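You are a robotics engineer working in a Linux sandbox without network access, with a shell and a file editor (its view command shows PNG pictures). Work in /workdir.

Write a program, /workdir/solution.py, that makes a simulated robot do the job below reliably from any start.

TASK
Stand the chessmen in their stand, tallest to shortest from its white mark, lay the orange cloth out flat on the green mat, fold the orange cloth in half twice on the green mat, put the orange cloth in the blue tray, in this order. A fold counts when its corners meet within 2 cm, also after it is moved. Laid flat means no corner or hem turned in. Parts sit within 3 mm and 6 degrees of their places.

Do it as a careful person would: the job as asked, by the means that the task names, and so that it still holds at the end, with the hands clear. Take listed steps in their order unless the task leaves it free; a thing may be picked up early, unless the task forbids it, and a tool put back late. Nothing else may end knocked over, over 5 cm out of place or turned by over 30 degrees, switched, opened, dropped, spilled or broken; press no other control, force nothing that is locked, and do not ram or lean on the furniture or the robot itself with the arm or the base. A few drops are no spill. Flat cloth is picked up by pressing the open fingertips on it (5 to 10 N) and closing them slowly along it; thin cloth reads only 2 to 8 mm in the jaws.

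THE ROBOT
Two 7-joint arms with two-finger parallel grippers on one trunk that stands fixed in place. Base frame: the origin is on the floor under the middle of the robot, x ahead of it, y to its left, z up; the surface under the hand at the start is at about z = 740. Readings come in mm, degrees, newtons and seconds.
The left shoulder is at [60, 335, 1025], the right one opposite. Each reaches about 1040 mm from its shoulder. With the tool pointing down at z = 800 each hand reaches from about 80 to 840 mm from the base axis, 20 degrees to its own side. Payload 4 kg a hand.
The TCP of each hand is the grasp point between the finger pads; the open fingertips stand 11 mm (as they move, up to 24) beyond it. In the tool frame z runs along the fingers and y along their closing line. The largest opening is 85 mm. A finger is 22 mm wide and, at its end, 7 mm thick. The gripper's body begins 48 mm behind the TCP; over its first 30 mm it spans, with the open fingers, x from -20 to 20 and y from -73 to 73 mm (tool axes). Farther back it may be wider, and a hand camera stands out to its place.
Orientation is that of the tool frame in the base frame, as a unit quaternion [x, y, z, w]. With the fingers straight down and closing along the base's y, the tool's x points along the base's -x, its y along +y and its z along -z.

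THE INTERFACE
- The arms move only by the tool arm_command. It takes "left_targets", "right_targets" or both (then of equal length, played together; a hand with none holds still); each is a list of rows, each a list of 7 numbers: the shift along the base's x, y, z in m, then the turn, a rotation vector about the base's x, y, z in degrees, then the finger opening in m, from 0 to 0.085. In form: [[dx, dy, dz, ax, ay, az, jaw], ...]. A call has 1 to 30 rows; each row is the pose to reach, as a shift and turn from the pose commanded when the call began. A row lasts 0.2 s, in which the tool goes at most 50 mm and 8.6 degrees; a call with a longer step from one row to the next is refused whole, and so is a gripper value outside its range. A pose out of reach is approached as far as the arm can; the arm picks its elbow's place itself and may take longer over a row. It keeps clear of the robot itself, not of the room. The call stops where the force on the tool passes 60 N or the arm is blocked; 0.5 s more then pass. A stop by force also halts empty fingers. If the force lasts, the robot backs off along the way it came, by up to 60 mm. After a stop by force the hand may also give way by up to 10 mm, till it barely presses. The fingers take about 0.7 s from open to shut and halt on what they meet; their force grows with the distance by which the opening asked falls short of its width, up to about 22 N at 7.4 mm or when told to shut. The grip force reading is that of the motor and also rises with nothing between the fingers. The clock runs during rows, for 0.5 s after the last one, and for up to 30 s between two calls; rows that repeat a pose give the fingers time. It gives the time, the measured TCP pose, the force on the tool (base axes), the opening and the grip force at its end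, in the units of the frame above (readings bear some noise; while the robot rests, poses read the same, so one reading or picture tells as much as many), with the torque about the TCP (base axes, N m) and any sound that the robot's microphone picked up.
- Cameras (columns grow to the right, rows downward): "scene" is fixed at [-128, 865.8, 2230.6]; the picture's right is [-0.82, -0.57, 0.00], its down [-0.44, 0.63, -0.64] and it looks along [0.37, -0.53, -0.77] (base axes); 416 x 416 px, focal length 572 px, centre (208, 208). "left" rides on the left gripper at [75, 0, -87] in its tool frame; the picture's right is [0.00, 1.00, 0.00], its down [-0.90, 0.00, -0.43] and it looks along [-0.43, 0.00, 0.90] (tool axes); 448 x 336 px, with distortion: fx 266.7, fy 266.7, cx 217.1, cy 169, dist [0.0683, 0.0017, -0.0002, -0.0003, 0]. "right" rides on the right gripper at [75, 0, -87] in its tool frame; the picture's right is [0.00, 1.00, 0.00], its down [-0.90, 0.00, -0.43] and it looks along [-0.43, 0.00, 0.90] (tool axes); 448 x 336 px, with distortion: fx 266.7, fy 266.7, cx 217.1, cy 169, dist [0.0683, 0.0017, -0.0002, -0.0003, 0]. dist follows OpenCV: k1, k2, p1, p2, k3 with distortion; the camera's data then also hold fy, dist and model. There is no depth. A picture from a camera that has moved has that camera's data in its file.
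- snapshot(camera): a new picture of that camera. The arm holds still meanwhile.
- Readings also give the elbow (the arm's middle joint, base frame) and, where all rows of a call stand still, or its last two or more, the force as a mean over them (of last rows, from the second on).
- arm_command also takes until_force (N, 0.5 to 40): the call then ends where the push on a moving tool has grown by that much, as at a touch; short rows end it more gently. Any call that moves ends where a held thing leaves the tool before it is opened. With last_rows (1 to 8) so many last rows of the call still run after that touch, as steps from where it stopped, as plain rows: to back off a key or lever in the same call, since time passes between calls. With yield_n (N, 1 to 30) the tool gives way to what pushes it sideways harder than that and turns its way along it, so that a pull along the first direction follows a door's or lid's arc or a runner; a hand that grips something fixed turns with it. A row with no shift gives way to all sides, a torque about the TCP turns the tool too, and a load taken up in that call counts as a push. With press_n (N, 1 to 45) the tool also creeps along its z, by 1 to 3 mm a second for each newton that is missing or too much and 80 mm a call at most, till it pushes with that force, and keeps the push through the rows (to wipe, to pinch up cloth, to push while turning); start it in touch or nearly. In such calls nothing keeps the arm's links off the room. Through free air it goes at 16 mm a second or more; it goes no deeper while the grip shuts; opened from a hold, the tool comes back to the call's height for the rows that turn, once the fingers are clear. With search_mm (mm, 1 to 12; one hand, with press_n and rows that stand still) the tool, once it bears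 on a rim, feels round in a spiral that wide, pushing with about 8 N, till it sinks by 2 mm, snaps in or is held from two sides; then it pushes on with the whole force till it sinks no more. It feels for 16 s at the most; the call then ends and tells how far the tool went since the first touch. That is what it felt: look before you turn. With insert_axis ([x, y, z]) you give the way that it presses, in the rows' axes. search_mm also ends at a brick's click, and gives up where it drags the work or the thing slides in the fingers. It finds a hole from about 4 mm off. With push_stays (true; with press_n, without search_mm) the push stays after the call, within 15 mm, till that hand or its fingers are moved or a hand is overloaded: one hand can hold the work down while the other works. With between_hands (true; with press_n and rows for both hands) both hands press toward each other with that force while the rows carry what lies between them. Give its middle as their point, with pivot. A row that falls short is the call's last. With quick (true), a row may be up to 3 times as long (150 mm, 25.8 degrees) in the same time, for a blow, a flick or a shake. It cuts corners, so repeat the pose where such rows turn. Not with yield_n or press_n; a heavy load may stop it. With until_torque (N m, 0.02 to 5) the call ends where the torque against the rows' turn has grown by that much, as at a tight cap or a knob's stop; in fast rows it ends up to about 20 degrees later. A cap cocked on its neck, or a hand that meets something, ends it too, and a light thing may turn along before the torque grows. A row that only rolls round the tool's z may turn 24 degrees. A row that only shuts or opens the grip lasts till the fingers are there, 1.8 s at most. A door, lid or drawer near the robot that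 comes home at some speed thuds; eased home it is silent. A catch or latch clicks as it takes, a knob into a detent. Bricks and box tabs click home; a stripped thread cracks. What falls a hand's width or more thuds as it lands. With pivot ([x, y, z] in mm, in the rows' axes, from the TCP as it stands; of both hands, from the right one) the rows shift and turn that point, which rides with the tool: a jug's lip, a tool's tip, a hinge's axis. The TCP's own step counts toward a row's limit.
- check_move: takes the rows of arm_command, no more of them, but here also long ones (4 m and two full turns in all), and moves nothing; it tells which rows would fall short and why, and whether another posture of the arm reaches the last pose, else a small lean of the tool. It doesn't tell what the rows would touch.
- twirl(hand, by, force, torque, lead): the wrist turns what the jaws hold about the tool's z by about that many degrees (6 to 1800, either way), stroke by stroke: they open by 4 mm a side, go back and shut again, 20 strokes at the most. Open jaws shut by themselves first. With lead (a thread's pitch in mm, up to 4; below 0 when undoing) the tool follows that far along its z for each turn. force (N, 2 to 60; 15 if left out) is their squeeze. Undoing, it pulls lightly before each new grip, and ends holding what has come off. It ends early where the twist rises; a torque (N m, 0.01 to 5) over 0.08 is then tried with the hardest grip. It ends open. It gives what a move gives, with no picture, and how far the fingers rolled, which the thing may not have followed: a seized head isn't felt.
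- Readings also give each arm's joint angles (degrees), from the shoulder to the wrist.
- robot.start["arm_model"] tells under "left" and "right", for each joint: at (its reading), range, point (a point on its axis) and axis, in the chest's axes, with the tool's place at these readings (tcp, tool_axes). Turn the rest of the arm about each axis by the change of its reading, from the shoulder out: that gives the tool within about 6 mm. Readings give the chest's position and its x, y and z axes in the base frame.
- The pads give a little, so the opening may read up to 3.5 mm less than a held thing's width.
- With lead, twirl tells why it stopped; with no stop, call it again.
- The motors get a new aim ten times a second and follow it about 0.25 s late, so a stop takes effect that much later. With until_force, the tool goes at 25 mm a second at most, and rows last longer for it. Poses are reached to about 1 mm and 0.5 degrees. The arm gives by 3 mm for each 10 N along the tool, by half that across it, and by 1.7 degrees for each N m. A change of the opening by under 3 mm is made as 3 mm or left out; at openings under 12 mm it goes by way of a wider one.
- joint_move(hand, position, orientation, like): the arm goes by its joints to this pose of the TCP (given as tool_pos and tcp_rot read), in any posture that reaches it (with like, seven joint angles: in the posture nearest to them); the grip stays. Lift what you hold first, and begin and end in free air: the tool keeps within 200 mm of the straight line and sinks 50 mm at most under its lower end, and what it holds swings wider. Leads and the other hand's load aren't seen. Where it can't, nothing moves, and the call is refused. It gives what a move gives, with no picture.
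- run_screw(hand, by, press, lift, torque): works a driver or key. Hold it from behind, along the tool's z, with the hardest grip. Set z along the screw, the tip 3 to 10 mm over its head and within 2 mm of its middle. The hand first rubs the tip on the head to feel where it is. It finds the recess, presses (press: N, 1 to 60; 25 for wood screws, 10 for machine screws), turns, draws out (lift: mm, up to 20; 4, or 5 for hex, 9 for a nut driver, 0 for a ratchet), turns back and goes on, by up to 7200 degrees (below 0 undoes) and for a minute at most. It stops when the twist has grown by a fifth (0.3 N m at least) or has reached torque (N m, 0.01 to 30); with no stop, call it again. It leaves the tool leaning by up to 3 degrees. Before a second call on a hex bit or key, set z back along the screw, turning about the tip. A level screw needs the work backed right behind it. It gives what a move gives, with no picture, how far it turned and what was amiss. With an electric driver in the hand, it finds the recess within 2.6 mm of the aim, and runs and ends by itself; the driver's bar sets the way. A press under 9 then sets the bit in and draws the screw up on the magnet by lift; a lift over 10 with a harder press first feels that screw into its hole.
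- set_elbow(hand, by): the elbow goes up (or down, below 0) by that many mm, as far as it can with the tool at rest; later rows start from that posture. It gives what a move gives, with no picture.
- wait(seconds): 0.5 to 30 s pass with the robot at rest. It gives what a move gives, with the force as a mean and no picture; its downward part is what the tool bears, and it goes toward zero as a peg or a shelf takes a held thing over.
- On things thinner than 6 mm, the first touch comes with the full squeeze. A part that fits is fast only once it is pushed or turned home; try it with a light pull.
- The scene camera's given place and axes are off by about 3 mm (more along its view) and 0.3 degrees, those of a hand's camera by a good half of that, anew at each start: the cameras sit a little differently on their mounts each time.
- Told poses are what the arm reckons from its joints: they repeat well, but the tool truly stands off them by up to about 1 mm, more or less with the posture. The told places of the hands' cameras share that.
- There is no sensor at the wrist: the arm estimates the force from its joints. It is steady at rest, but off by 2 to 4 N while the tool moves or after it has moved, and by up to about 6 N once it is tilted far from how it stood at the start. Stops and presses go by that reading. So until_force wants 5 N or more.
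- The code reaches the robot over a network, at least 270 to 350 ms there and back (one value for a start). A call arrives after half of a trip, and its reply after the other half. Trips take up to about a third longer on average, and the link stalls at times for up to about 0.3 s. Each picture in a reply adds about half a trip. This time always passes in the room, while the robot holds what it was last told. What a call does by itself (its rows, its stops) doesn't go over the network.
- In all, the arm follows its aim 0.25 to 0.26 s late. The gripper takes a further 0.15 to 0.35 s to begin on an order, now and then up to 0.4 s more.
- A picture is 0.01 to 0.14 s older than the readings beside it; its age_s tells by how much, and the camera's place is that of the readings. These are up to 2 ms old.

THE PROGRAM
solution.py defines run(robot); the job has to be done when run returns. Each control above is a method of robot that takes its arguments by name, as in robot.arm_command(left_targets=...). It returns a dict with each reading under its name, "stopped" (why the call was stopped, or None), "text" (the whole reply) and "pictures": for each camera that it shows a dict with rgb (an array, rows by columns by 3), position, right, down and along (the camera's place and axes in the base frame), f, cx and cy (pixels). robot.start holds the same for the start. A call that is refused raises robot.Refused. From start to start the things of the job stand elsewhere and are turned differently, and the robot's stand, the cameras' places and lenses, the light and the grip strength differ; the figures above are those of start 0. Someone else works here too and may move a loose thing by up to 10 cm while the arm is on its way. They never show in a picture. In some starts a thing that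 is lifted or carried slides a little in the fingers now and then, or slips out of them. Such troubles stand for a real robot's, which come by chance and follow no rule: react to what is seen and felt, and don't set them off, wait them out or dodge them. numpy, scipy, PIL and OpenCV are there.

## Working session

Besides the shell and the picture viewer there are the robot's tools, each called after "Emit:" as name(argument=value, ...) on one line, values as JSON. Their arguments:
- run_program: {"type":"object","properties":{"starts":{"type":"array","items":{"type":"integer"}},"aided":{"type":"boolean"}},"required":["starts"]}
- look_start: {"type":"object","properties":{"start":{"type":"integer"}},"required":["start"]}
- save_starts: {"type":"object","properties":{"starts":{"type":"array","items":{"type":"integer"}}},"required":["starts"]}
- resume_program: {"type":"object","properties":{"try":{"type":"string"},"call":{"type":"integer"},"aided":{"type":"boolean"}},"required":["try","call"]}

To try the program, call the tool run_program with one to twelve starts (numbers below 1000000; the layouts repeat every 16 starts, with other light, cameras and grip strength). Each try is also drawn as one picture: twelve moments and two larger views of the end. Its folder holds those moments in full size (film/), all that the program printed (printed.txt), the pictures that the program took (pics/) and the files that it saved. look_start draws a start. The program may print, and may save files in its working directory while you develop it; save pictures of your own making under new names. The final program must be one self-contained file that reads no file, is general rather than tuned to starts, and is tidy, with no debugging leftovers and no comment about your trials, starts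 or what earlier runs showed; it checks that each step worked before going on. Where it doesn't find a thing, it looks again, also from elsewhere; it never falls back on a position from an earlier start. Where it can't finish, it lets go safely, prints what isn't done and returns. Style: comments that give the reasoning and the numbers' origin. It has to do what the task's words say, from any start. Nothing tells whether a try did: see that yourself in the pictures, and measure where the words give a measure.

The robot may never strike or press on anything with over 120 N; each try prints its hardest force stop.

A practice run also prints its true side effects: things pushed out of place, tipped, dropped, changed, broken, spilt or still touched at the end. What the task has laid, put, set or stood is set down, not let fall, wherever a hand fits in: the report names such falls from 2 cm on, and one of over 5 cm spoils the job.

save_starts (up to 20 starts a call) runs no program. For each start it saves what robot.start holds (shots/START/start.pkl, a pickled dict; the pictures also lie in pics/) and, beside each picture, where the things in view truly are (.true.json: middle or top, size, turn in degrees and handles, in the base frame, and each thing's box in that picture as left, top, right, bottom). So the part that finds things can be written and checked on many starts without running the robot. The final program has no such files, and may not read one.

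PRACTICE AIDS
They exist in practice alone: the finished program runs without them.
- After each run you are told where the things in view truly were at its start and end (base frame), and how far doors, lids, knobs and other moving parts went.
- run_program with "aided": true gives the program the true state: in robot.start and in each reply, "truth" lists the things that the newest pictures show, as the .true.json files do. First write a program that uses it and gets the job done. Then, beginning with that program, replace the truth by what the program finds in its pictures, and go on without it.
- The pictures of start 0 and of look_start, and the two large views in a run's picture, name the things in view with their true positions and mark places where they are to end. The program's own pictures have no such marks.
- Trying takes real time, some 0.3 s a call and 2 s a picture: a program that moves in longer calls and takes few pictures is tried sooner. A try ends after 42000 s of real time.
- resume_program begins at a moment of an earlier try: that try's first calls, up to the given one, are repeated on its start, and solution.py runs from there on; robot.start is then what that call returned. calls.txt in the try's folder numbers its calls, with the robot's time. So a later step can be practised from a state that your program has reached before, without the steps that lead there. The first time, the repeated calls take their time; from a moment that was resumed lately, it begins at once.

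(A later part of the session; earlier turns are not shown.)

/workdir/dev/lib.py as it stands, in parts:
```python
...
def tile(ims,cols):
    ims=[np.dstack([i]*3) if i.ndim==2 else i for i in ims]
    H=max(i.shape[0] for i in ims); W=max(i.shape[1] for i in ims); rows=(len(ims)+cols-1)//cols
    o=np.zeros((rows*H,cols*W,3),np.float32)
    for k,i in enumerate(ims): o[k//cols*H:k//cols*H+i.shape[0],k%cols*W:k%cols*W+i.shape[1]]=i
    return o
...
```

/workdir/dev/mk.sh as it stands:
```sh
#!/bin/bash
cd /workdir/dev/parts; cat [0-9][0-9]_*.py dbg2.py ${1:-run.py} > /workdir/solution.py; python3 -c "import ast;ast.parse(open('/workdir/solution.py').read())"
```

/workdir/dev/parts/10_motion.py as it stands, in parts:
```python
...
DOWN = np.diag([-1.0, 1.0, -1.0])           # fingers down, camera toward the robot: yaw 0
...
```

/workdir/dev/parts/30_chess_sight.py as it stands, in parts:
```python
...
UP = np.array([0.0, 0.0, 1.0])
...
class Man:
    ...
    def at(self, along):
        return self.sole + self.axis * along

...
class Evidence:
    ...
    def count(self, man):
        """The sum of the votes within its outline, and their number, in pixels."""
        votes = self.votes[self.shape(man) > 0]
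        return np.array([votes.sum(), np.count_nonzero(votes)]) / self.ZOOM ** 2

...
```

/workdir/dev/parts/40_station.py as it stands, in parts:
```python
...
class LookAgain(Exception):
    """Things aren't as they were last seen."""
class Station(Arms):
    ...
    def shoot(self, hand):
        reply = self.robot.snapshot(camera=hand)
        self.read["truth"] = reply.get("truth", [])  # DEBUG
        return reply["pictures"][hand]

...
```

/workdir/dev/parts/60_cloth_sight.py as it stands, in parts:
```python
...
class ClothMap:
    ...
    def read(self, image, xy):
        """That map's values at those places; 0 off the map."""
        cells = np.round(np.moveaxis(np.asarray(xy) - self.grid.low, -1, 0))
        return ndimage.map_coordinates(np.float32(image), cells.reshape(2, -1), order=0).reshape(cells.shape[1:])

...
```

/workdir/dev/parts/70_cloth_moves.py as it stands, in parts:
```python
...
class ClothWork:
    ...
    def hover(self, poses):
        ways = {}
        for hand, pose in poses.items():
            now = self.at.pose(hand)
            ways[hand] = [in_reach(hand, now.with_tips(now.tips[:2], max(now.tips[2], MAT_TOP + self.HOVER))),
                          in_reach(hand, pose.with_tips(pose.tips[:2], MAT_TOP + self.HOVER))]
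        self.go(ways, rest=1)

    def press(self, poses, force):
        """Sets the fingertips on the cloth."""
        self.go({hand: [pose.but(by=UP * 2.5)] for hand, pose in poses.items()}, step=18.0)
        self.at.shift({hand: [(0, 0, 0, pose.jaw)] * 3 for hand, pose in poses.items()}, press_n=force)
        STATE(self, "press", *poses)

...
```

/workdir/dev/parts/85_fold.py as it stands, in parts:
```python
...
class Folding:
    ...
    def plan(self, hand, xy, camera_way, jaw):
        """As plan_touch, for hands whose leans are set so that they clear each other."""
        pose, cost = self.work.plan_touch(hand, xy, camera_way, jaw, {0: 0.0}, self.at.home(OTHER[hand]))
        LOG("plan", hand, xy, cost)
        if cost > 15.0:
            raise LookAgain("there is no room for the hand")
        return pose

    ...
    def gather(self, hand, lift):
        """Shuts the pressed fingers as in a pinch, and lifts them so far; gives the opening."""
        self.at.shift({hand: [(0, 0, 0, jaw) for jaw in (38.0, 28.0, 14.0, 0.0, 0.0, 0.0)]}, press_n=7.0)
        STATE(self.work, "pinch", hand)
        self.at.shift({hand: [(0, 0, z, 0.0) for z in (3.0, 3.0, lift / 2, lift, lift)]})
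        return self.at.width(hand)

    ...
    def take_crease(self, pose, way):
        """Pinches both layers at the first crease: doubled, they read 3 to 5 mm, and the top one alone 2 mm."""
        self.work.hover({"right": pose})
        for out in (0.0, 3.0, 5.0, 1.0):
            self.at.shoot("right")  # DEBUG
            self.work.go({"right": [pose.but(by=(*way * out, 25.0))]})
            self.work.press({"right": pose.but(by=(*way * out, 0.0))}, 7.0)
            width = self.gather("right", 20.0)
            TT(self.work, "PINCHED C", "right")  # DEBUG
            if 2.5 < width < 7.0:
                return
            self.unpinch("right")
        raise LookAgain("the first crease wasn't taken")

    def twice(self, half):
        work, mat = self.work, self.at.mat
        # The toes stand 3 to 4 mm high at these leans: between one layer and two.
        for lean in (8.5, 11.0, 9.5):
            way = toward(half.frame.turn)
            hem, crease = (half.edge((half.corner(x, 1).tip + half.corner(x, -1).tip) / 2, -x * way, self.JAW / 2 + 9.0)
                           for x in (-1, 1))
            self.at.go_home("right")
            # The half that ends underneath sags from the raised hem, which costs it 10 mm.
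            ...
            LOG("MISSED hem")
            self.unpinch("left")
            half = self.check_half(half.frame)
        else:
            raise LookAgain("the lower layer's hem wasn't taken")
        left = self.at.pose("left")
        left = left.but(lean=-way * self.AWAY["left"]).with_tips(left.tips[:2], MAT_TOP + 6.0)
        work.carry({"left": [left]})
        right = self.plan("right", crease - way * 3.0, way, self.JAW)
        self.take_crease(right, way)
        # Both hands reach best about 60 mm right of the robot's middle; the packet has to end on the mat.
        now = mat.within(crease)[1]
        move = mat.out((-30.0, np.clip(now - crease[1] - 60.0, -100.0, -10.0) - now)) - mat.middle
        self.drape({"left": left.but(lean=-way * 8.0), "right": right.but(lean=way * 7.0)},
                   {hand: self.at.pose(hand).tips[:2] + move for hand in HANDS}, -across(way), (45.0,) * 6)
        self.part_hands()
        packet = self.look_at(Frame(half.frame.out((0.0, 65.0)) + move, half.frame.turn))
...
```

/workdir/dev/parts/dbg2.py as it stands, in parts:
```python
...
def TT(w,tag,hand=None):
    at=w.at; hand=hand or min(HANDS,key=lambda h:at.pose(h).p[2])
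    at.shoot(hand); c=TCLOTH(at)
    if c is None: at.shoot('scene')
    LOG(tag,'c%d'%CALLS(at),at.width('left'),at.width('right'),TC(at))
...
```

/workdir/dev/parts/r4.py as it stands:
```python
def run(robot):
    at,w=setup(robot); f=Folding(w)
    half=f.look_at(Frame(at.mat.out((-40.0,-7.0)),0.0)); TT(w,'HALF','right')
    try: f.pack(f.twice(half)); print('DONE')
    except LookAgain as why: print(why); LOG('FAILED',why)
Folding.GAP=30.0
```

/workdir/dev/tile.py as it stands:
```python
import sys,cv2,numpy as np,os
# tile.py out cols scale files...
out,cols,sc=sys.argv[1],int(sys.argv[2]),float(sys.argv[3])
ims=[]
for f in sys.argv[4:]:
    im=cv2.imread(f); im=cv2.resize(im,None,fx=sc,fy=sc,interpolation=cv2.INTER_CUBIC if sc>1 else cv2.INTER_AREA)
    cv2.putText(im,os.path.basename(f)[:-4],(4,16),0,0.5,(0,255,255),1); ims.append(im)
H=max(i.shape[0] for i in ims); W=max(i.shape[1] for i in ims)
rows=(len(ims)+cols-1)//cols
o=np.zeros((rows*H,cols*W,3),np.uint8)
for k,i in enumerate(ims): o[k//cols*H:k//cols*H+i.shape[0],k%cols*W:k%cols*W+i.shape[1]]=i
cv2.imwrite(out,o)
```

View /workdir/dev/v.png

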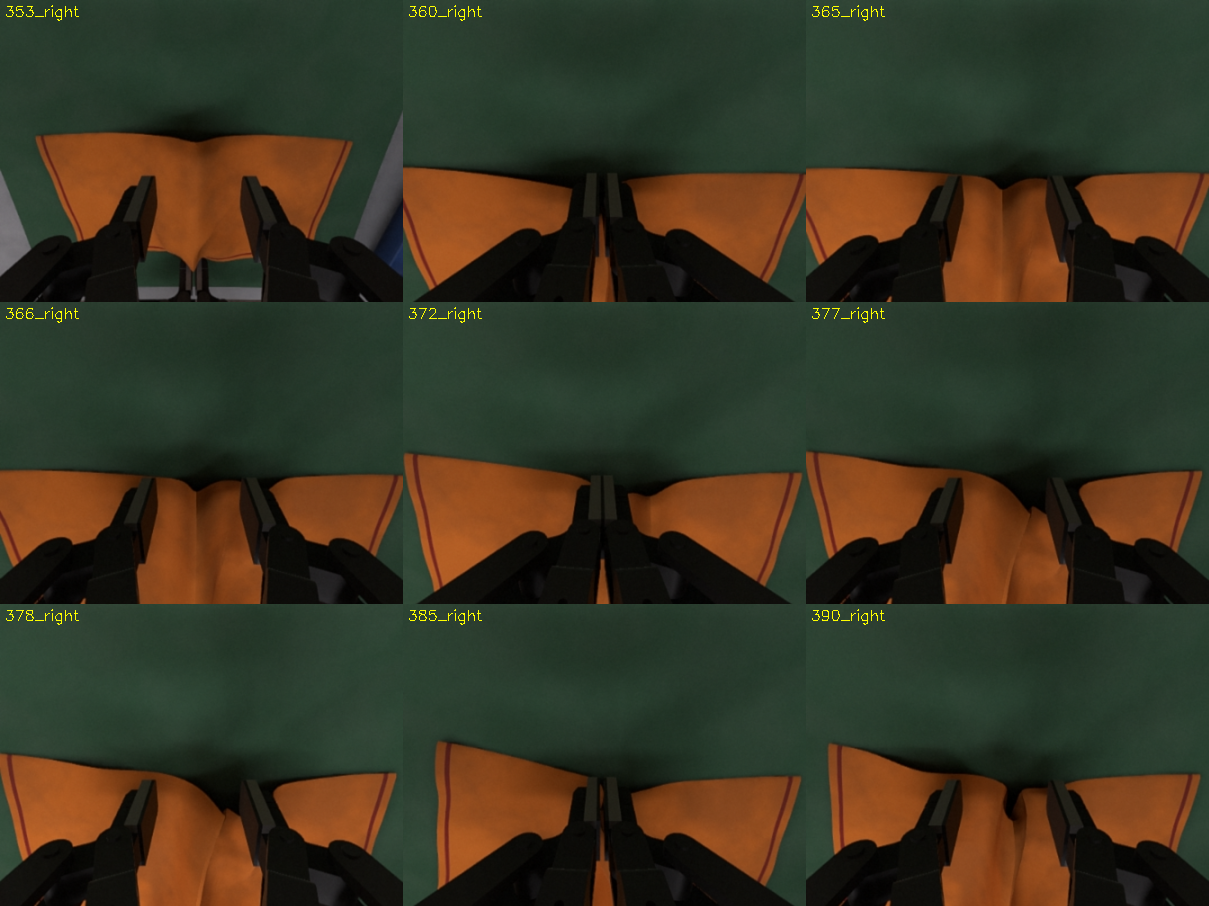

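```bash
cd /workdir && python3 - <<'EOF'
import glob,re,cv2,numpy as np
rows=[]
for s in (102,106,110,96,97,98,99,103,107,109):
    d='runs/112_start%d'%s
    L=open(d+'/log.txt').read().split('\n')
    t=[int(re.search(r' c(\d+)',l).group(1)) for l in L if l.startswith('PINCHED C')][0]
    calls=open(d+'/calls.txt').read().split('\n')
    if s==102: print(calls[280:283])
    left=sorted(glob.glob(d+'/pics/*_left.png'))[-1]; n=int(left.split('/')[-1][:3])
    R=[f for f in sorted(glob.glob(d+'/pics/*_right.png')) if int(f.split('/')[-1][:3])>n][:3]
    a=[cv2.imread(f) for f in R]
    a=[np.clip(x*(110/np.percentile(x[...,1],90)),0,255).astype(np.uint8) for x in a]
    im=np.hstack([a[0][150:336],a[1][120:306,130:320]]); cv2.putText(im,str(s),(3,16),0,0.6,(0,255,255),2); rows.append(im)
cv2.imwrite('dev/v.png',np.vstack([np.hstack(rows[i:i+2]) for i in range(0,10,2)]))
EOF
```

```text
['281 589.4 s arm_command', '282 589.7 s snapshot', '283 591.5 s arm_command']
```

View /workdir/dev/v.png

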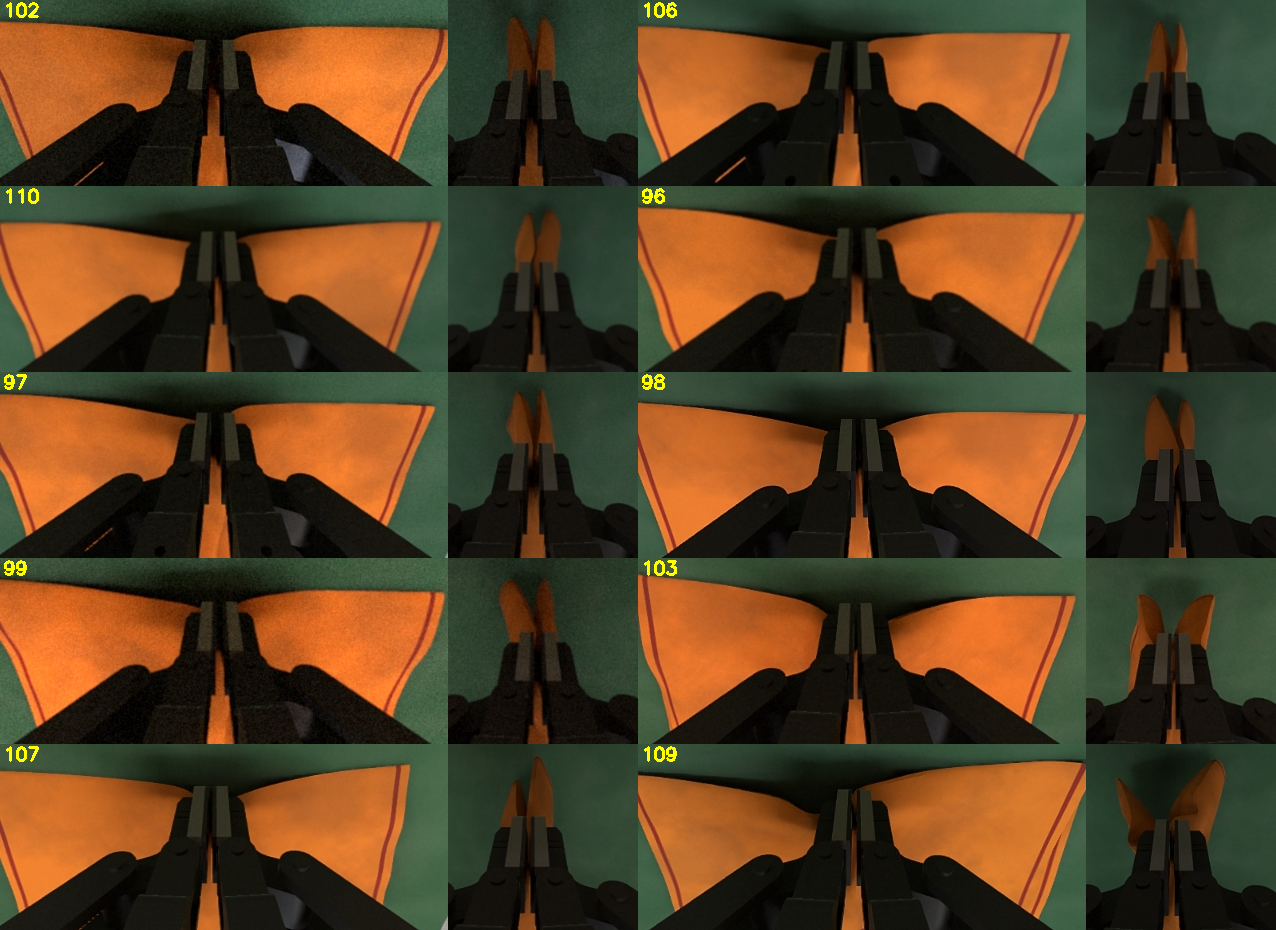

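```bash
cd /workdir && python3 - <<'EOF'
p='/workdir/dev/parts/85_fold.py'; s=open(p).read()
def R(a,b,n=1):
    global s
    assert s.count(a)>=1,a
    s=s.replace(a,b)
a=s.index('        self.work.hover({"right": pose})\n        for out in'); b=s.index('    def twice(')
s=s[:a]+'''        self.work.hover({"right": pose})
        self.at.shoot("right")  # DEBUG
        self.work.press({"right": pose}, 7.0)
        self.at.shoot("right")  # DEBUG
        width = self.gather("right", 20.0)
        TT(self.work, "PINCHED C", "right")  # DEBUG
        if width < 1.4:
            raise LookAgain("the first crease wasn't taken")

'''+s[b:]
R("for jaw in (38.0, 28.0, 14.0, 0.0, 0.0, 0.0)]}, press_n=7.0)","for jaw in [*np.arange(14.0, self.at.jaw[hand] - 4.0, 12.0)[::-1], 0.0, 0.0, 0.0]]},\n                      press_n=7.0)")
R('self.plan("right", crease - way * 3.0, way, self.JAW)','self.plan("right", crease - way * 3.0, way, 68.0)')
open(p,'w').write(s)
EOF
bash dev/mk.sh r4.py; python3 dev/undef.py
cat > dev/f2.sh <<'EOF'
#!/bin/bash
cd /workdir; d=${1:-$(ls -d runs/* | tail -1)}; python3 dev/sm.py $d; grep -E "^(PINCHED [HC]|UP|DOWN c|  pinch|    >)" $d/log.txt | sed -E 's/ top .*//' | cut -c1-150
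n=$(ls $d/pics/*_left.png | tail -1 | sed -E 's/.*\/([0-9]+)_left.*/\1/')
python3 dev/tile.py dev/v.png 4 0.75 $(for f in $d/pics/*_right.png; do k=$(basename $f | cut -c1-3); [ $((10#$k)) -gt $((10#$n)) ] && echo $f; done | head -6) $(ls $d/map_*.jpg | tail -n +2 | tail -2)
EOF
```

```text
(no output)
```

Emit:
resume_program(try="063_start58", call=276, aided=true)

```text
start 58: the program ran to its end; ended at 726 s after 70 calls; force stops 0; side effects: none; picture: runs/115_start58/film.png
truly, at the start (base frame, mm): walnut display stand middle [637.0, 287.0, 750.0], turned -81.0 degrees; brass king middle [475.0, 137.0, 780.0], turned -68.0 degrees; brass queen middle [476.0, 380.0, 775.0], turned 122.0 degrees; brass bishop middle [550.0, 230.0, 770.0], turned -24.0 degrees; brass rook middle [550.0, 143.0, 765.0], turned 138.0 degrees; brass pawn middle [481.0, 196.0, 761.0], turned 138.0 degrees; brass pawn middle [460.0, 331.0, 761.0], turned -12.0 degrees; orange cloth middle [835.0, -335.0, 758.0], its own corners [[755.0, -291.0, 749.0], [752.0, -386.0, 751.0], [935.0, -331.0, 741.0], [875.0, -206.0, 741.0]], 35% lying open; green mat top [612.0, -80.0, 744.0], turned 90.0 degrees; blue tray top [556.0, -390.0, 744.0], turned 85.0 degrees; blue tray middle [556.0, -390.0, 752.0], turned -95.0 degrees
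truly, at the end (base frame, mm): walnut display stand middle [637.0, 288.0, 750.0], turned -82.0 degrees; brass king middle [622.0, 392.0, 792.0], turned -52.0 degrees; brass queen middle [628.0, 350.0, 787.0], turned 142.0 degrees; brass bishop middle [634.0, 309.0, 782.0], turned -4.0 degrees; brass rook middle [640.0, 267.0, 777.0], turned 157.0 degrees; brass pawn middle [646.0, 226.0, 773.0], turned 155.0 degrees; brass pawn middle [652.0, 184.0, 773.0], turned 4.0 degrees; orange cloth middle [554.0, -377.0, 748.0], its own corners [[494.0, -299.0, 745.0], [491.0, -297.0, 750.0], [493.0, -297.0, 751.0], [488.0, -313.0, 745.0]], 26% lying open; green mat top [612.0, -80.0, 744.0], turned 90.0 degrees; blue tray top [556.0, -390.0, 744.0], turned 85.0 degrees; blue tray middle [556.0, -390.0, 752.0], turned -95.0 degrees
DONE
```

```bash
cd /workdir && bash dev/f2.sh
```

```text
== 115_start58 g27 | g16 | g16 | H w1.9 | C w6.0 | 
     F2 11 0,0,0 -4,-10,0 -4,-1,5 -1,-4,6 | [150.8 154.2] 0.96 0 | t-35 | t-45 | B w6.0/4.0 | 
     TRAY 17 0,0,0 -6,-14,0 -3,2,5 -1,2,6 | IN TRAY [-73.5 -64.7] [75.3 86.6] -0.18 | lies on 0.99 | [148.6 151.3] 0.97 0
  pinch t600 l [498 -84 769] y0 l1 F [-2.4 2.5 7.1] w5.5
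PINCHED H c603 1.90 85.20 [[[488 -213 747] [489 41 745] [491 43 746] [489 -211 757]]
  pinch t624 r [644 -88 770] y-180 l0 F [-0.1 -1.2 7. ] w6.5
PINCHED C c626 1.90 6.00 [[[509 -211 747] [513 43 745] [518 45 746] [511 -209 756]]
UP c628 1.90 6.00 [[[535 -121 745] [537 -48 745] [541 -47 745] [536 -124 745]]
DOWN c636 1.90 5.20 [[[490 43 745] [486 42 750] [490 42 751] [487 33 745]]
```

View /workdir/dev/v.png

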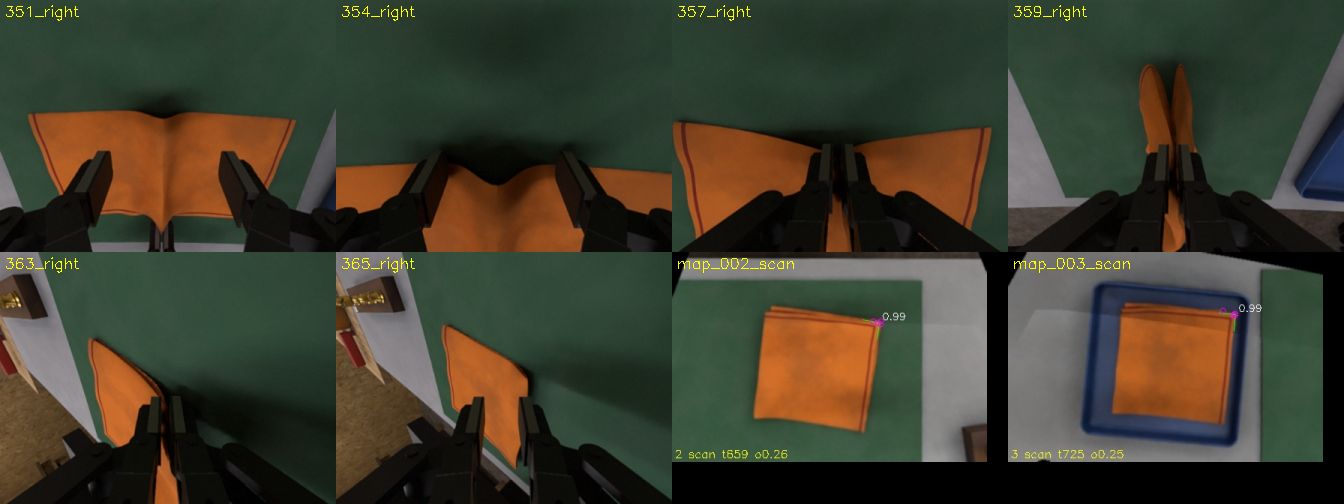

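```bash
cd /workdir && d=$(ls -d runs/* | tail -1); awk '/^PINCHED C/{f=1} f' $d/log.txt | cut -c1-200 | head -12; grep -E "^(STAGE3|DOWN3|PINCHED3|leans)" $d/log.txt | cut -c1-200
```

```text
PINCHED C c626 1.90 6.00 [[[509 -211 747] [513 43 745] [518 45 746] [511 -209 756]] top 795.00 max 256.16 pairs 5.39]
  go t628 l [492 -84 881] y-0 l8 F [-0.2 -2.3 -2. ] w1.9 r [645 -88 900] y-180 l7 F [-0.1 -1.3 0.2] w6.0
 > left hand out of reach, approached as far as the arm can: row 6 (row 6: the arm would meet the other arm; short by 18.0 mm and 0.0 degrees)
UP c628 1.90 6.00 [[[535 -121 745] [537 -48 745] [541 -47 745] [536 -124 745]] top 911.00 max 77.16 pairs 4.12]
  go t632 l [462 82 900] y0 l46 F [-0.6 0.1 -0.6] w1.9 r [615 78 899] y-180 l45 F [-2.8 0. 1. ] w5.2
  go t636 l [460 -101 776] y0 l41 F [-0.2 2. -1.9] w1.9 r [614 -107 774] y-180 l45 F [-0.5 -0.3 2.1] w5.2
DOWN c636 1.90 5.20 [[[490 43 745] [486 42 750] [490 42 751] [487 33 745]] top 782.00 max 10.44 pairs 9.06 [[0 0 0] [-4 -1 5] [0 -1 6] [-3 -10 0]]]
LET GO c640 22.10 22.30 [[[490 43 745] [486 42 750] [489 39 751] [486 33 745]] top 759.00 max 10.77 pairs 6.71 [[0 0 0] [-4 -1 5] [-1 -4 6] [-4 -10 0]]]
  go t643 l [447 -26 937] y0 l40 F [-0.1 0.3 -0.3] w22.1 r [622 -156 943] y-180 l45 F [-2.3 0.3 0.5] w22.3
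  go t657 r [594 -25 945] y0 l0 F [-2.3 0.5 0.6] w85.2
  go t659 r [494 -26 944] y0 l0 F [-0.4 0.4 0.5] w85.2
MAP 2 scan t659 open 0.26 [[[488 41] 0.99 F e2]] | [[[490 43 745] [486 42 750] [489 39 751] [486 33 745]] 759.00 0.27]
PINCHED3 c690 6.00 4.00 [[[491 45 745] [488 45 749] [491 45 751] [487 34 745]] top 772.00 max 11.70 pairs 11.05 [[0 0 0] [-3 0 4] [0 0 6] [-4 -11 0]]]
STAGE3 c695 4.30 4.00 [[[506 -130 745] [503 -129 749] [506 -129 751] [504 -141 745]] top 840.00 max 12.17 pairs 11.18 [[0 0 0] [-3 1 4] [0 1 6] [-2 -11 0]]]
DOWN3 c702 4.30 4.00 [[[494 -299 745] [491 -297 750] [493 -297 752] [488 -313 745]] top 776.00 max 16.76 pairs 15.23 [[0 0 0] [-3 2 5] [-1 2 7] [-6 -14 0]]]
leans [-20.2 22.2] [-1.9 -20. ]
```

```bash
cd /workdir && wc -l dev/parts/* && cat dev/parts/85_fold.py
```

```text
   208 dev/parts/10_motion.py
   172 dev/parts/20_camera.py
    75 dev/parts/25_room.py
   281 dev/parts/30_chess_sight.py
    82 dev/parts/40_station.py
   330 dev/parts/50_chess.py
   219 dev/parts/60_cloth_sight.py
   241 dev/parts/70_cloth_moves.py
   194 dev/parts/80_spread.py
   266 dev/parts/85_fold.py
   166 dev/parts/base0.py
    16 dev/parts/dbg.py
    68 dev/parts/dbg2.py
    21 dev/parts/e1.py
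    13 dev/parts/e10.py
   183 dev/parts/e11.py
   139 dev/parts/e11lib.py
     6 dev/parts/e11r.py
    53 dev/parts/e12r.py
    64 dev/parts/e13r.py
    38 dev/parts/e14lib.py
     6 dev/parts/e14r.py
    14 dev/parts/e2.py
    28 dev/parts/e3.py
    20 dev/parts/e4.py
     5 dev/parts/e5.py
     4 dev/parts/e6.py
    32 dev/parts/e6a.py
    16 dev/parts/e7.py
    14 dev/parts/e8.py
   196 dev/parts/e9.py
   131 dev/parts/e9lib.py
    65 dev/parts/e9r.py
    51 dev/parts/e9x.py
    63 dev/parts/e9y.py
     8 dev/parts/exp1.py
     5 dev/parts/r2.py
    13 dev/parts/r3.py
     6 dev/parts/r4.py
    27 dev/parts/run.py
  3539 total


# ---- Steps 3 and 4: the folds, and the way into the tray

class Folding:
    """For each fold, both hands lift the cloth by its middle line, so that the halves hang alike, and lay it down
    with that crease ahead. The first crease ends far from the robot, the second on the right."""
    HALF = CLOTH_SIDE / 2
    # The way down: how far before its end, the fingertips' height, and the wrists' forward lean. 132 mm hang below
    # the fingers. The hems brush the mat first, which turns both halves back; the lean lays the crease flat.
    DESCENT = ((185.0, 138.0), (145.0, 119.0), (100.0, 90.0), (60.0, 52.0), (30.0, 26.0), (0.0, 12.0))
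    GAP = 16.0                              # between corners in a picture: the task's 20 mm, less what that may miss
    JAW = 46.0
    AWAY = {"left": 22.0, "right": 0.0}     # 140 mm apart, the hands' bodies clear each other if one leans away so far

    def __init__(self, work):
        self.work, self.at = work, work.at

    def look_at(self, frame):
        self.at.go_home("left")
        cloth = self.work.scan("right", frame.middle - (105.0, 170.0), frame.middle + (95.0, 170.0))
        if cloth.cut_off:
            raise LookAgain("the cloth isn't where it was laid")
        return Folded(cloth, frame.turn)

    def plan(self, hand, xy, camera_way, jaw):
        """As plan_touch, for hands whose leans are set so that they clear each other."""
        pose, cost = self.work.plan_touch(hand, xy, camera_way, jaw, {0: 0.0}, self.at.home(OTHER[hand]))
        LOG("plan", hand, xy, cost)
        if cost > 15.0:
            raise LookAgain("there is no room for the hand")
        return pose

    def drape(self, poses, ends, way, leans):
        """Lifts the pinched middle line and lays it, going that way, till the fingertips are at those ends."""
        work = self.work
        held = {hand: self.at.pose(hand).but(lean=pose.lean) for hand, pose in poses.items()}
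        work.carry({hand: [in_reach(hand, pose.with_tips(self.at.pose(hand).tips[:2], MAT_TOP + height))
                           for height in (70.0, 150.0)] for hand, pose in held.items()}, step=25.0, rest=1)
        TT(work, "UP", "right")  # DEBUG
        ways = {hand: [in_reach(hand, pose.but(lean=pose.lean + way * lean, jaw=0.0)
                                .with_tips(ends[hand] - way * back, MAT_TOP + height))
                       for (back, height), lean in zip(self.DESCENT, leans)] for hand, pose in poses.items()}
        work.carry({hand: way[:1] for hand, way in ways.items()}, step=20.0, rest=3)
        work.carry({hand: way[1:] for hand, way in ways.items()}, step=20.0, rest=1)
        TT(work, "DOWN", "right")  # DEBUG
        # The fingers open just enough, and draw back along themselves.
        self.at.shift({hand: [(*self.at.pose(hand).axes[:, 2] * -back, 22.0) for back in (0, 0, 0, 10, 25, 40, 70)]
                       for hand in HANDS})
        TT(work, "LET GO", "right")  # DEBUG

    def part_hands(self):
        """Up and apart, with the hands' lean kept."""
        poses = {hand: self.at.pose(hand) for hand in HANDS}
        self.work.go({hand: [in_reach(hand, pose.but(by=(0.0, 110.0 * (hand == "left"), 120.0)))]
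                      for hand, pose in poses.items()})

    def once(self, flat):
        work, mat = self.work, self.at.mat
        edges = dict(zip(HANDS, (flat.tips[:2].mean(axis=0), flat.tips[2:].mean(axis=0))))
        line, span = unit(edges["left"] - edges["right"]), norm(edges["left"] - edges["right"]) - 2 * Outline.HOLD
        poses = {hand: self.plan(hand, edges[hand] - SIDE[hand] * line * Outline.HOLD, SIDE[hand] * line, work.PINCH_JAW)
                 for hand in HANDS}
        work.hover(poses)
        work.pinch(poses)
        # On the mat's near half, the second fold is in both hands' reach and clear of the leaflet.
        frame = Frame(mat.out((-45.0, -7.0)), mat.turn)
        turned = {hand: pose.but(yaw=pose.yaw + mat.turn + 90.0 - heading(line), lean=(0.0, 0.0))
                  for hand, pose in poses.items()}
        self.drape(turned, {hand: frame.out((65.0, SIDE[hand] * span / 2)) for hand in HANDS}, toward(mat.turn),
                   (0.0, 5.0, 20.0, 35.0, 45.0, 45.0))
        return self.check_half(frame)

    def check_half(self, frame):
        half = self.look_at(frame)
        self.judge(half, (-1, 1), (-1, -1))  # DEBUG
        if not half.is_plain((self.HALF, CLOTH_SIDE)) or max(half.gap(-1, 1), half.gap(-1, -1)) > self.GAP:
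            raise LookAgain("the first fold isn't neat")
        return half

    def judge(self, folded, *which):  # DEBUG
        for x, y in which:  # DEBUG
            corner = folded.corner(x, y)  # DEBUG
            try: top = folded.cloth.top_corner(corner, 40.0)  # DEBUG
            except LookAgain: top = None  # DEBUG
            LOG("JUDGE", corner.tip, top, folded.size, folded.frame.turn, TC(self.at))  # DEBUG

    def gather(self, hand, lift):
        """Shuts the pressed fingers as in a pinch, and lifts them so far; gives the opening."""
        self.at.shift({hand: [(0, 0, 0, jaw) for jaw in [*np.arange(14.0, self.at.jaw[hand] - 4.0, 12.0)[::-1], 0.0, 0.0, 0.0]]},
                      press_n=7.0)
        STATE(self.work, "pinch", hand)
        self.at.shift({hand: [(0, 0, z, 0.0) for z in (3.0, 3.0, lift / 2, lift, lift)]})
        return self.at.width(hand)

    def unpinch(self, hand):
        """Undoes a pinch: opened while they press, the fingers spread its ridge again."""
        now = self.at.pose(hand)
        self.work.press({hand: now.with_tips(now.tips[:2], MAT_TOP)}, 7.0)
        self.at.shift({hand: [(0, 0, 0, jaw) for jaw in (14.0, 22.0, 30.0, 38.0, self.JAW, self.JAW)]}, press_n=7.0)
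        self.at.shift({hand: [(0, 0, z, self.JAW) for z in (5.0, 25.0)]})
        TT(self.work, "UNPINCHED", hand)  # DEBUG

    def heels(self, way):
        """The middle between the left pads' rear edges (a pad is 22 mm wide), facing that way."""
        return Frame(self.at.pose("left").tips[:2] - way * 11.0, heading(way))

    def edge_ahead(self, way):
        """How far before those heels the cloth begins, seen just inside the fingers. In the hand's shadow only the
        ratio of red to green tells cloth from mat."""
        picture, ahead = self.at.look("left"), np.arange(-14.0, 45.0, 0.25)
        places = np.stack(np.meshgrid(ahead, (-16.0, -13.0, 13.0, 16.0), MAT_TOP + 0.5), axis=-1)[:, :, 0]
        ratio, = picture.sample(self.heels(way).out(places), (picture.soft[..., 0] + 5.0) / (picture.soft[..., 1] + 5.0))
        LOG("GAPS", (ratio < 1.3).cumprod(axis=1).sum(axis=1) * 0.25 - 14, self.heels(way).middle, self.at.pose("left").tips[2])
        return ahead[0] + 0.25 * np.median((ratio < 1.3).cumprod(axis=1).sum(axis=1))

    def take_lower_hem(self, hem, way, lean):
        """A pinch takes the top layer only, and the lower one would fall open. So the pads slide up to the hem on
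        their heels: their raised toes pass over the lower layer and push the top one back. Then they pinch the lower
        one, which bears the top one like a saddle. Tells whether they hold it."""
        work, at = self.work, self.at
        upright = self.plan("left", hem, -way, self.JAW)
        pose = upright.but(lean=-way * lean).with_tips(hem - way * 16.0, MAT_TOP)
        work.hover({"left": pose})
        work.press({"left": pose}, 6.0)
        floor, gap = at.pose("left").tips[2], self.edge_ahead(way)
        for _ in range(3):
            # A layer of 2.4 mm meets the sloping pads 16 mm before their heels; they go 3 mm farther.
            count = max(int((gap - 13.0) / 2.0), 1)
            at.shift({"left": [(*way * (gap - 13.0) * min(row / count, 1.0), 0.0, self.JAW) for row in range(1, count + 3)]},
                     press_n=5.0)
            gap = self.edge_ahead(way)
            if gap < 16.5:
                break
        else:
            return False
        # Upright about the toes, which must not lift: the top layer would spring back under them.
        middle = self.heels(way).out((11.0, 0.0))
        at.play({"left": [at.pose("left")] + [upright.but(lean=-way * lean * part).with_tips(middle + way * on, floor + rise)
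                                              for part, on, rise in [(0.6, 0.7, 0.8), (0.25, 1.4, 1.4)] + [(0, 2.0, 1.6)] * 3]})
        at.shift({"left": [(0, 0, 0, self.JAW)] * 3}, press_n=7.0)
        self.edge_ahead(way)  # DEBUG
        width = self.gather("left", 6.0)
        TT(work, "PINCHED H", "left")  # DEBUG
        return width > 1.6

    def take_crease(self, pose, way):
        """Pinches both layers at the first crease: doubled, they read 3 to 5 mm, and the top one alone 2 mm."""
        self.work.hover({"right": pose})
        self.at.shoot("right")  # DEBUG
        self.work.press({"right": pose}, 7.0)
        self.at.shoot("right")  # DEBUG
        width = self.gather("right", 20.0)
        TT(self.work, "PINCHED C", "right")  # DEBUG
        if width < 1.4:
            raise LookAgain("the first crease wasn't taken")

    def twice(self, half):
        work, mat = self.work, self.at.mat
        # The toes stand 3 to 4 mm high at these leans: between one layer and two.
        for lean in (8.5, 11.0, 9.5):
            way = toward(half.frame.turn)
            hem, crease = (half.edge((half.corner(x, 1).tip + half.corner(x, -1).tip) / 2, -x * way, self.JAW / 2 + 9.0)
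                           for x in (-1, 1))
            self.at.go_home("right")
            # The half that ends underneath sags from the raised hem, which costs it 10 mm.
            if self.take_lower_hem(hem + across(way) * 5.0, way, lean):
                break
            LOG("MISSED hem")
            self.unpinch("left")
            half = self.check_half(half.frame)
        else:
            raise LookAgain("the lower layer's hem wasn't taken")
        left = self.at.pose("left")
        left = left.but(lean=-way * self.AWAY["left"]).with_tips(left.tips[:2], MAT_TOP + 6.0)
        work.carry({"left": [left]})
        right = self.plan("right", crease - way * 3.0, way, 68.0)
        self.take_crease(right, way)
        # Both hands reach best about 60 mm right of the robot's middle; the packet has to end on the mat.
        now = mat.within(crease)[1]
        move = mat.out((-30.0, np.clip(now - crease[1] - 60.0, -100.0, -10.0) - now)) - mat.middle
        self.drape({"left": left.but(lean=-way * 8.0), "right": right.but(lean=way * 7.0)},
                   {hand: self.at.pose(hand).tips[:2] + move for hand in HANDS}, -across(way), (45.0,) * 6)
        self.part_hands()
        packet = self.look_at(Frame(half.frame.out((0.0, 65.0)) + move, half.frame.turn))
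        self.judge(packet, (-1, 1))  # DEBUG
        if not packet.is_plain(self.HALF) or packet.gap(-1, 1) > self.GAP:
            raise LookAgain("the second fold isn't neat")
        return packet

    def find_tray(self):
        for turn in range(3):
            near = [(*self.work.tray.middle + (-40.0, 0.0), 0.0)] if self.work.tray and not turn else None
            tray = find_flat(self.at.survey("right", turn, near), blue, TRAY_RIM - 5.0, TRAY_SIZE)
            if tray is not None:
                self.work.tray = tray
                return tray
        raise GiveUp("the blue tray isn't in view")

    def bite(self, packet):
        """Takes all four layers at both ends of the second crease. The hands lean away from the packet as far as
        they reach, so that the lower fingers slide under its rounded edge like ramps."""
        work, way, jaw = self.work, toward(packet.frame.turn), 38.0
        along, depth = packet.frame.within(packet.cloth.points).T
        ends = np.percentile(along[depth < depth.min() + 35.0], (2.0, 98.0)) + (14.0, -14.0)
        inward, poses = across(way), {}
        for hand, end in zip(HANDS, ends):
            edge, outward = packet.edge(packet.frame.out((end, 0.0)), inward, 11.0), -SIDE[hand] * way
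            pose = self.plan(hand, edge, outward, jaw).but(lean=outward * 10.0 - inward * 45.0)
            pose = in_reach(hand, pose.with_tips(edge, MAT_TOP), inward)
            # The lower finger is 7 mm thick, and starts 10 mm before the edge.
            tilt = math.radians(-pose.lean @ inward)
            poses[hand] = pose.with_tips(edge + inward * (jaw / 2 * math.cos(tilt) - 10.0), MAT_TOP + 7.0 * math.sin(tilt) + 0.3)
            LOG("bite", hand, edge, pose.lean)
        self.at.go_home(*HANDS)
        work.go({hand: [in_reach(hand, pose.but(lean=(pose.lean[0], 0.0), by=(0.0, 150.0 * SIDE[hand], 170.0)))]
                 for hand, pose in poses.items()})
        work.hover(poses)
        work.go({hand: [pose.but(by=UP * 10.0), pose] for hand, pose in poses.items()}, step=15.0, rest=2)
        work.go({hand: [pose.but(by=(*inward * 23.0, 0.0))] for hand, pose in poses.items()}, step=4.0, rest=2)
        self.at.shift({hand: [(0, 0, 0, jaw) for jaw in (26.0, 14.0, 0.0, 0.0, 0.0)] for hand in HANDS})
        TT(work, "PINCHED3", "right")  # DEBUG
        return self.at.width("left") > 3.0 and self.at.width("right") > 1.5

    def tow(self, packet, tray):
        """Draws the packet over the tray's rim with its crease raised. Its open side trails on the ground, which
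        keeps the layers together. The hands keep their places on it, so it ends in the tray's middle."""
        work, held = self.work, {hand: self.at.pose(hand) for hand in HANDS}

        def carry(stations, **options):
            ways = {hand: [] for hand in HANDS}
            for frame, back, height, lean in stations:
                way = toward(frame.turn)
                for hand, pose in held.items():
                    turned = pose.but(yaw=pose.yaw + frame.turn - packet.turn, lean=-way * self.AWAY[hand] - across(way) * lean)
                    xy = frame.out(packet.within(pose.tips) + (0.0, back))
                    turned = in_reach(hand, turned.with_tips(xy, MAT_TOP + height), across(way))
                    # A hand that has to lean over the packet rolls the crease on, by 0.3 mm to the degree.
                    ways[hand].append(turned.but(by=(*across(way) * 0.3 * (turned.lean @ across(way) + lean), 0.0)))
            work.carry(ways, **options)

        # Each station: a frame, how far short of it the packet is, the fingertips' height and the wrists' lean.
        carry([(packet, 8.0, 45.0, 25.0), (packet, 15.0, 80.0, 15.0), (tray, 210.0, 80.0, 10.0)], step=15.0)
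        TT(work, "STAGE3", "right")  # DEBUG
        carry([(tray, 100.0, 80.0, 20.0), (tray, 60.0, 68.0, 20.0), (tray, 30.0, 42.0, 20.0), (tray, 0.0, 14.0, 20.0)],
              step=12.0, rest=1)
        TT(work, "DOWN3", "right")  # DEBUG
        LOG("leans", self.at.pose("left").lean, self.at.pose("right").lean)
        back = -across(toward(tray.turn))
        self.at.shift({hand: [(*back * on, z, 24.0) for on, z in [(0, 0)] * 3 + [(3, 8), (8, 20), (12, 40), (12, 70)]]
                       for hand in HANDS})
        TT(work, "LET GO3", "right")  # DEBUG
        self.part_hands()

    def pack(self, packet):
        tray = self.find_tray()
        LOG("tray", tray.middle, tray.turn)
        if not self.bite(packet):
            raise LookAgain("the packet isn't in the fingers")
        self.tow(packet.frame, tray)
        packet = self.look_at(tray)
        self.judge(packet, (-1, 1))  # DEBUG
        inside = tray.within(packet.cloth.points)  # DEBUG
        LOG("IN TRAY", inside.min(axis=0), inside.max(axis=0), packet.frame.turn - tray.turn)
        if not (packet.lies_on(blue) and packet.is_plain(self.HALF) and packet.gap(-1, 1) <= self.GAP):
            raise LookAgain("the cloth doesn't lie folded in the tray")
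```

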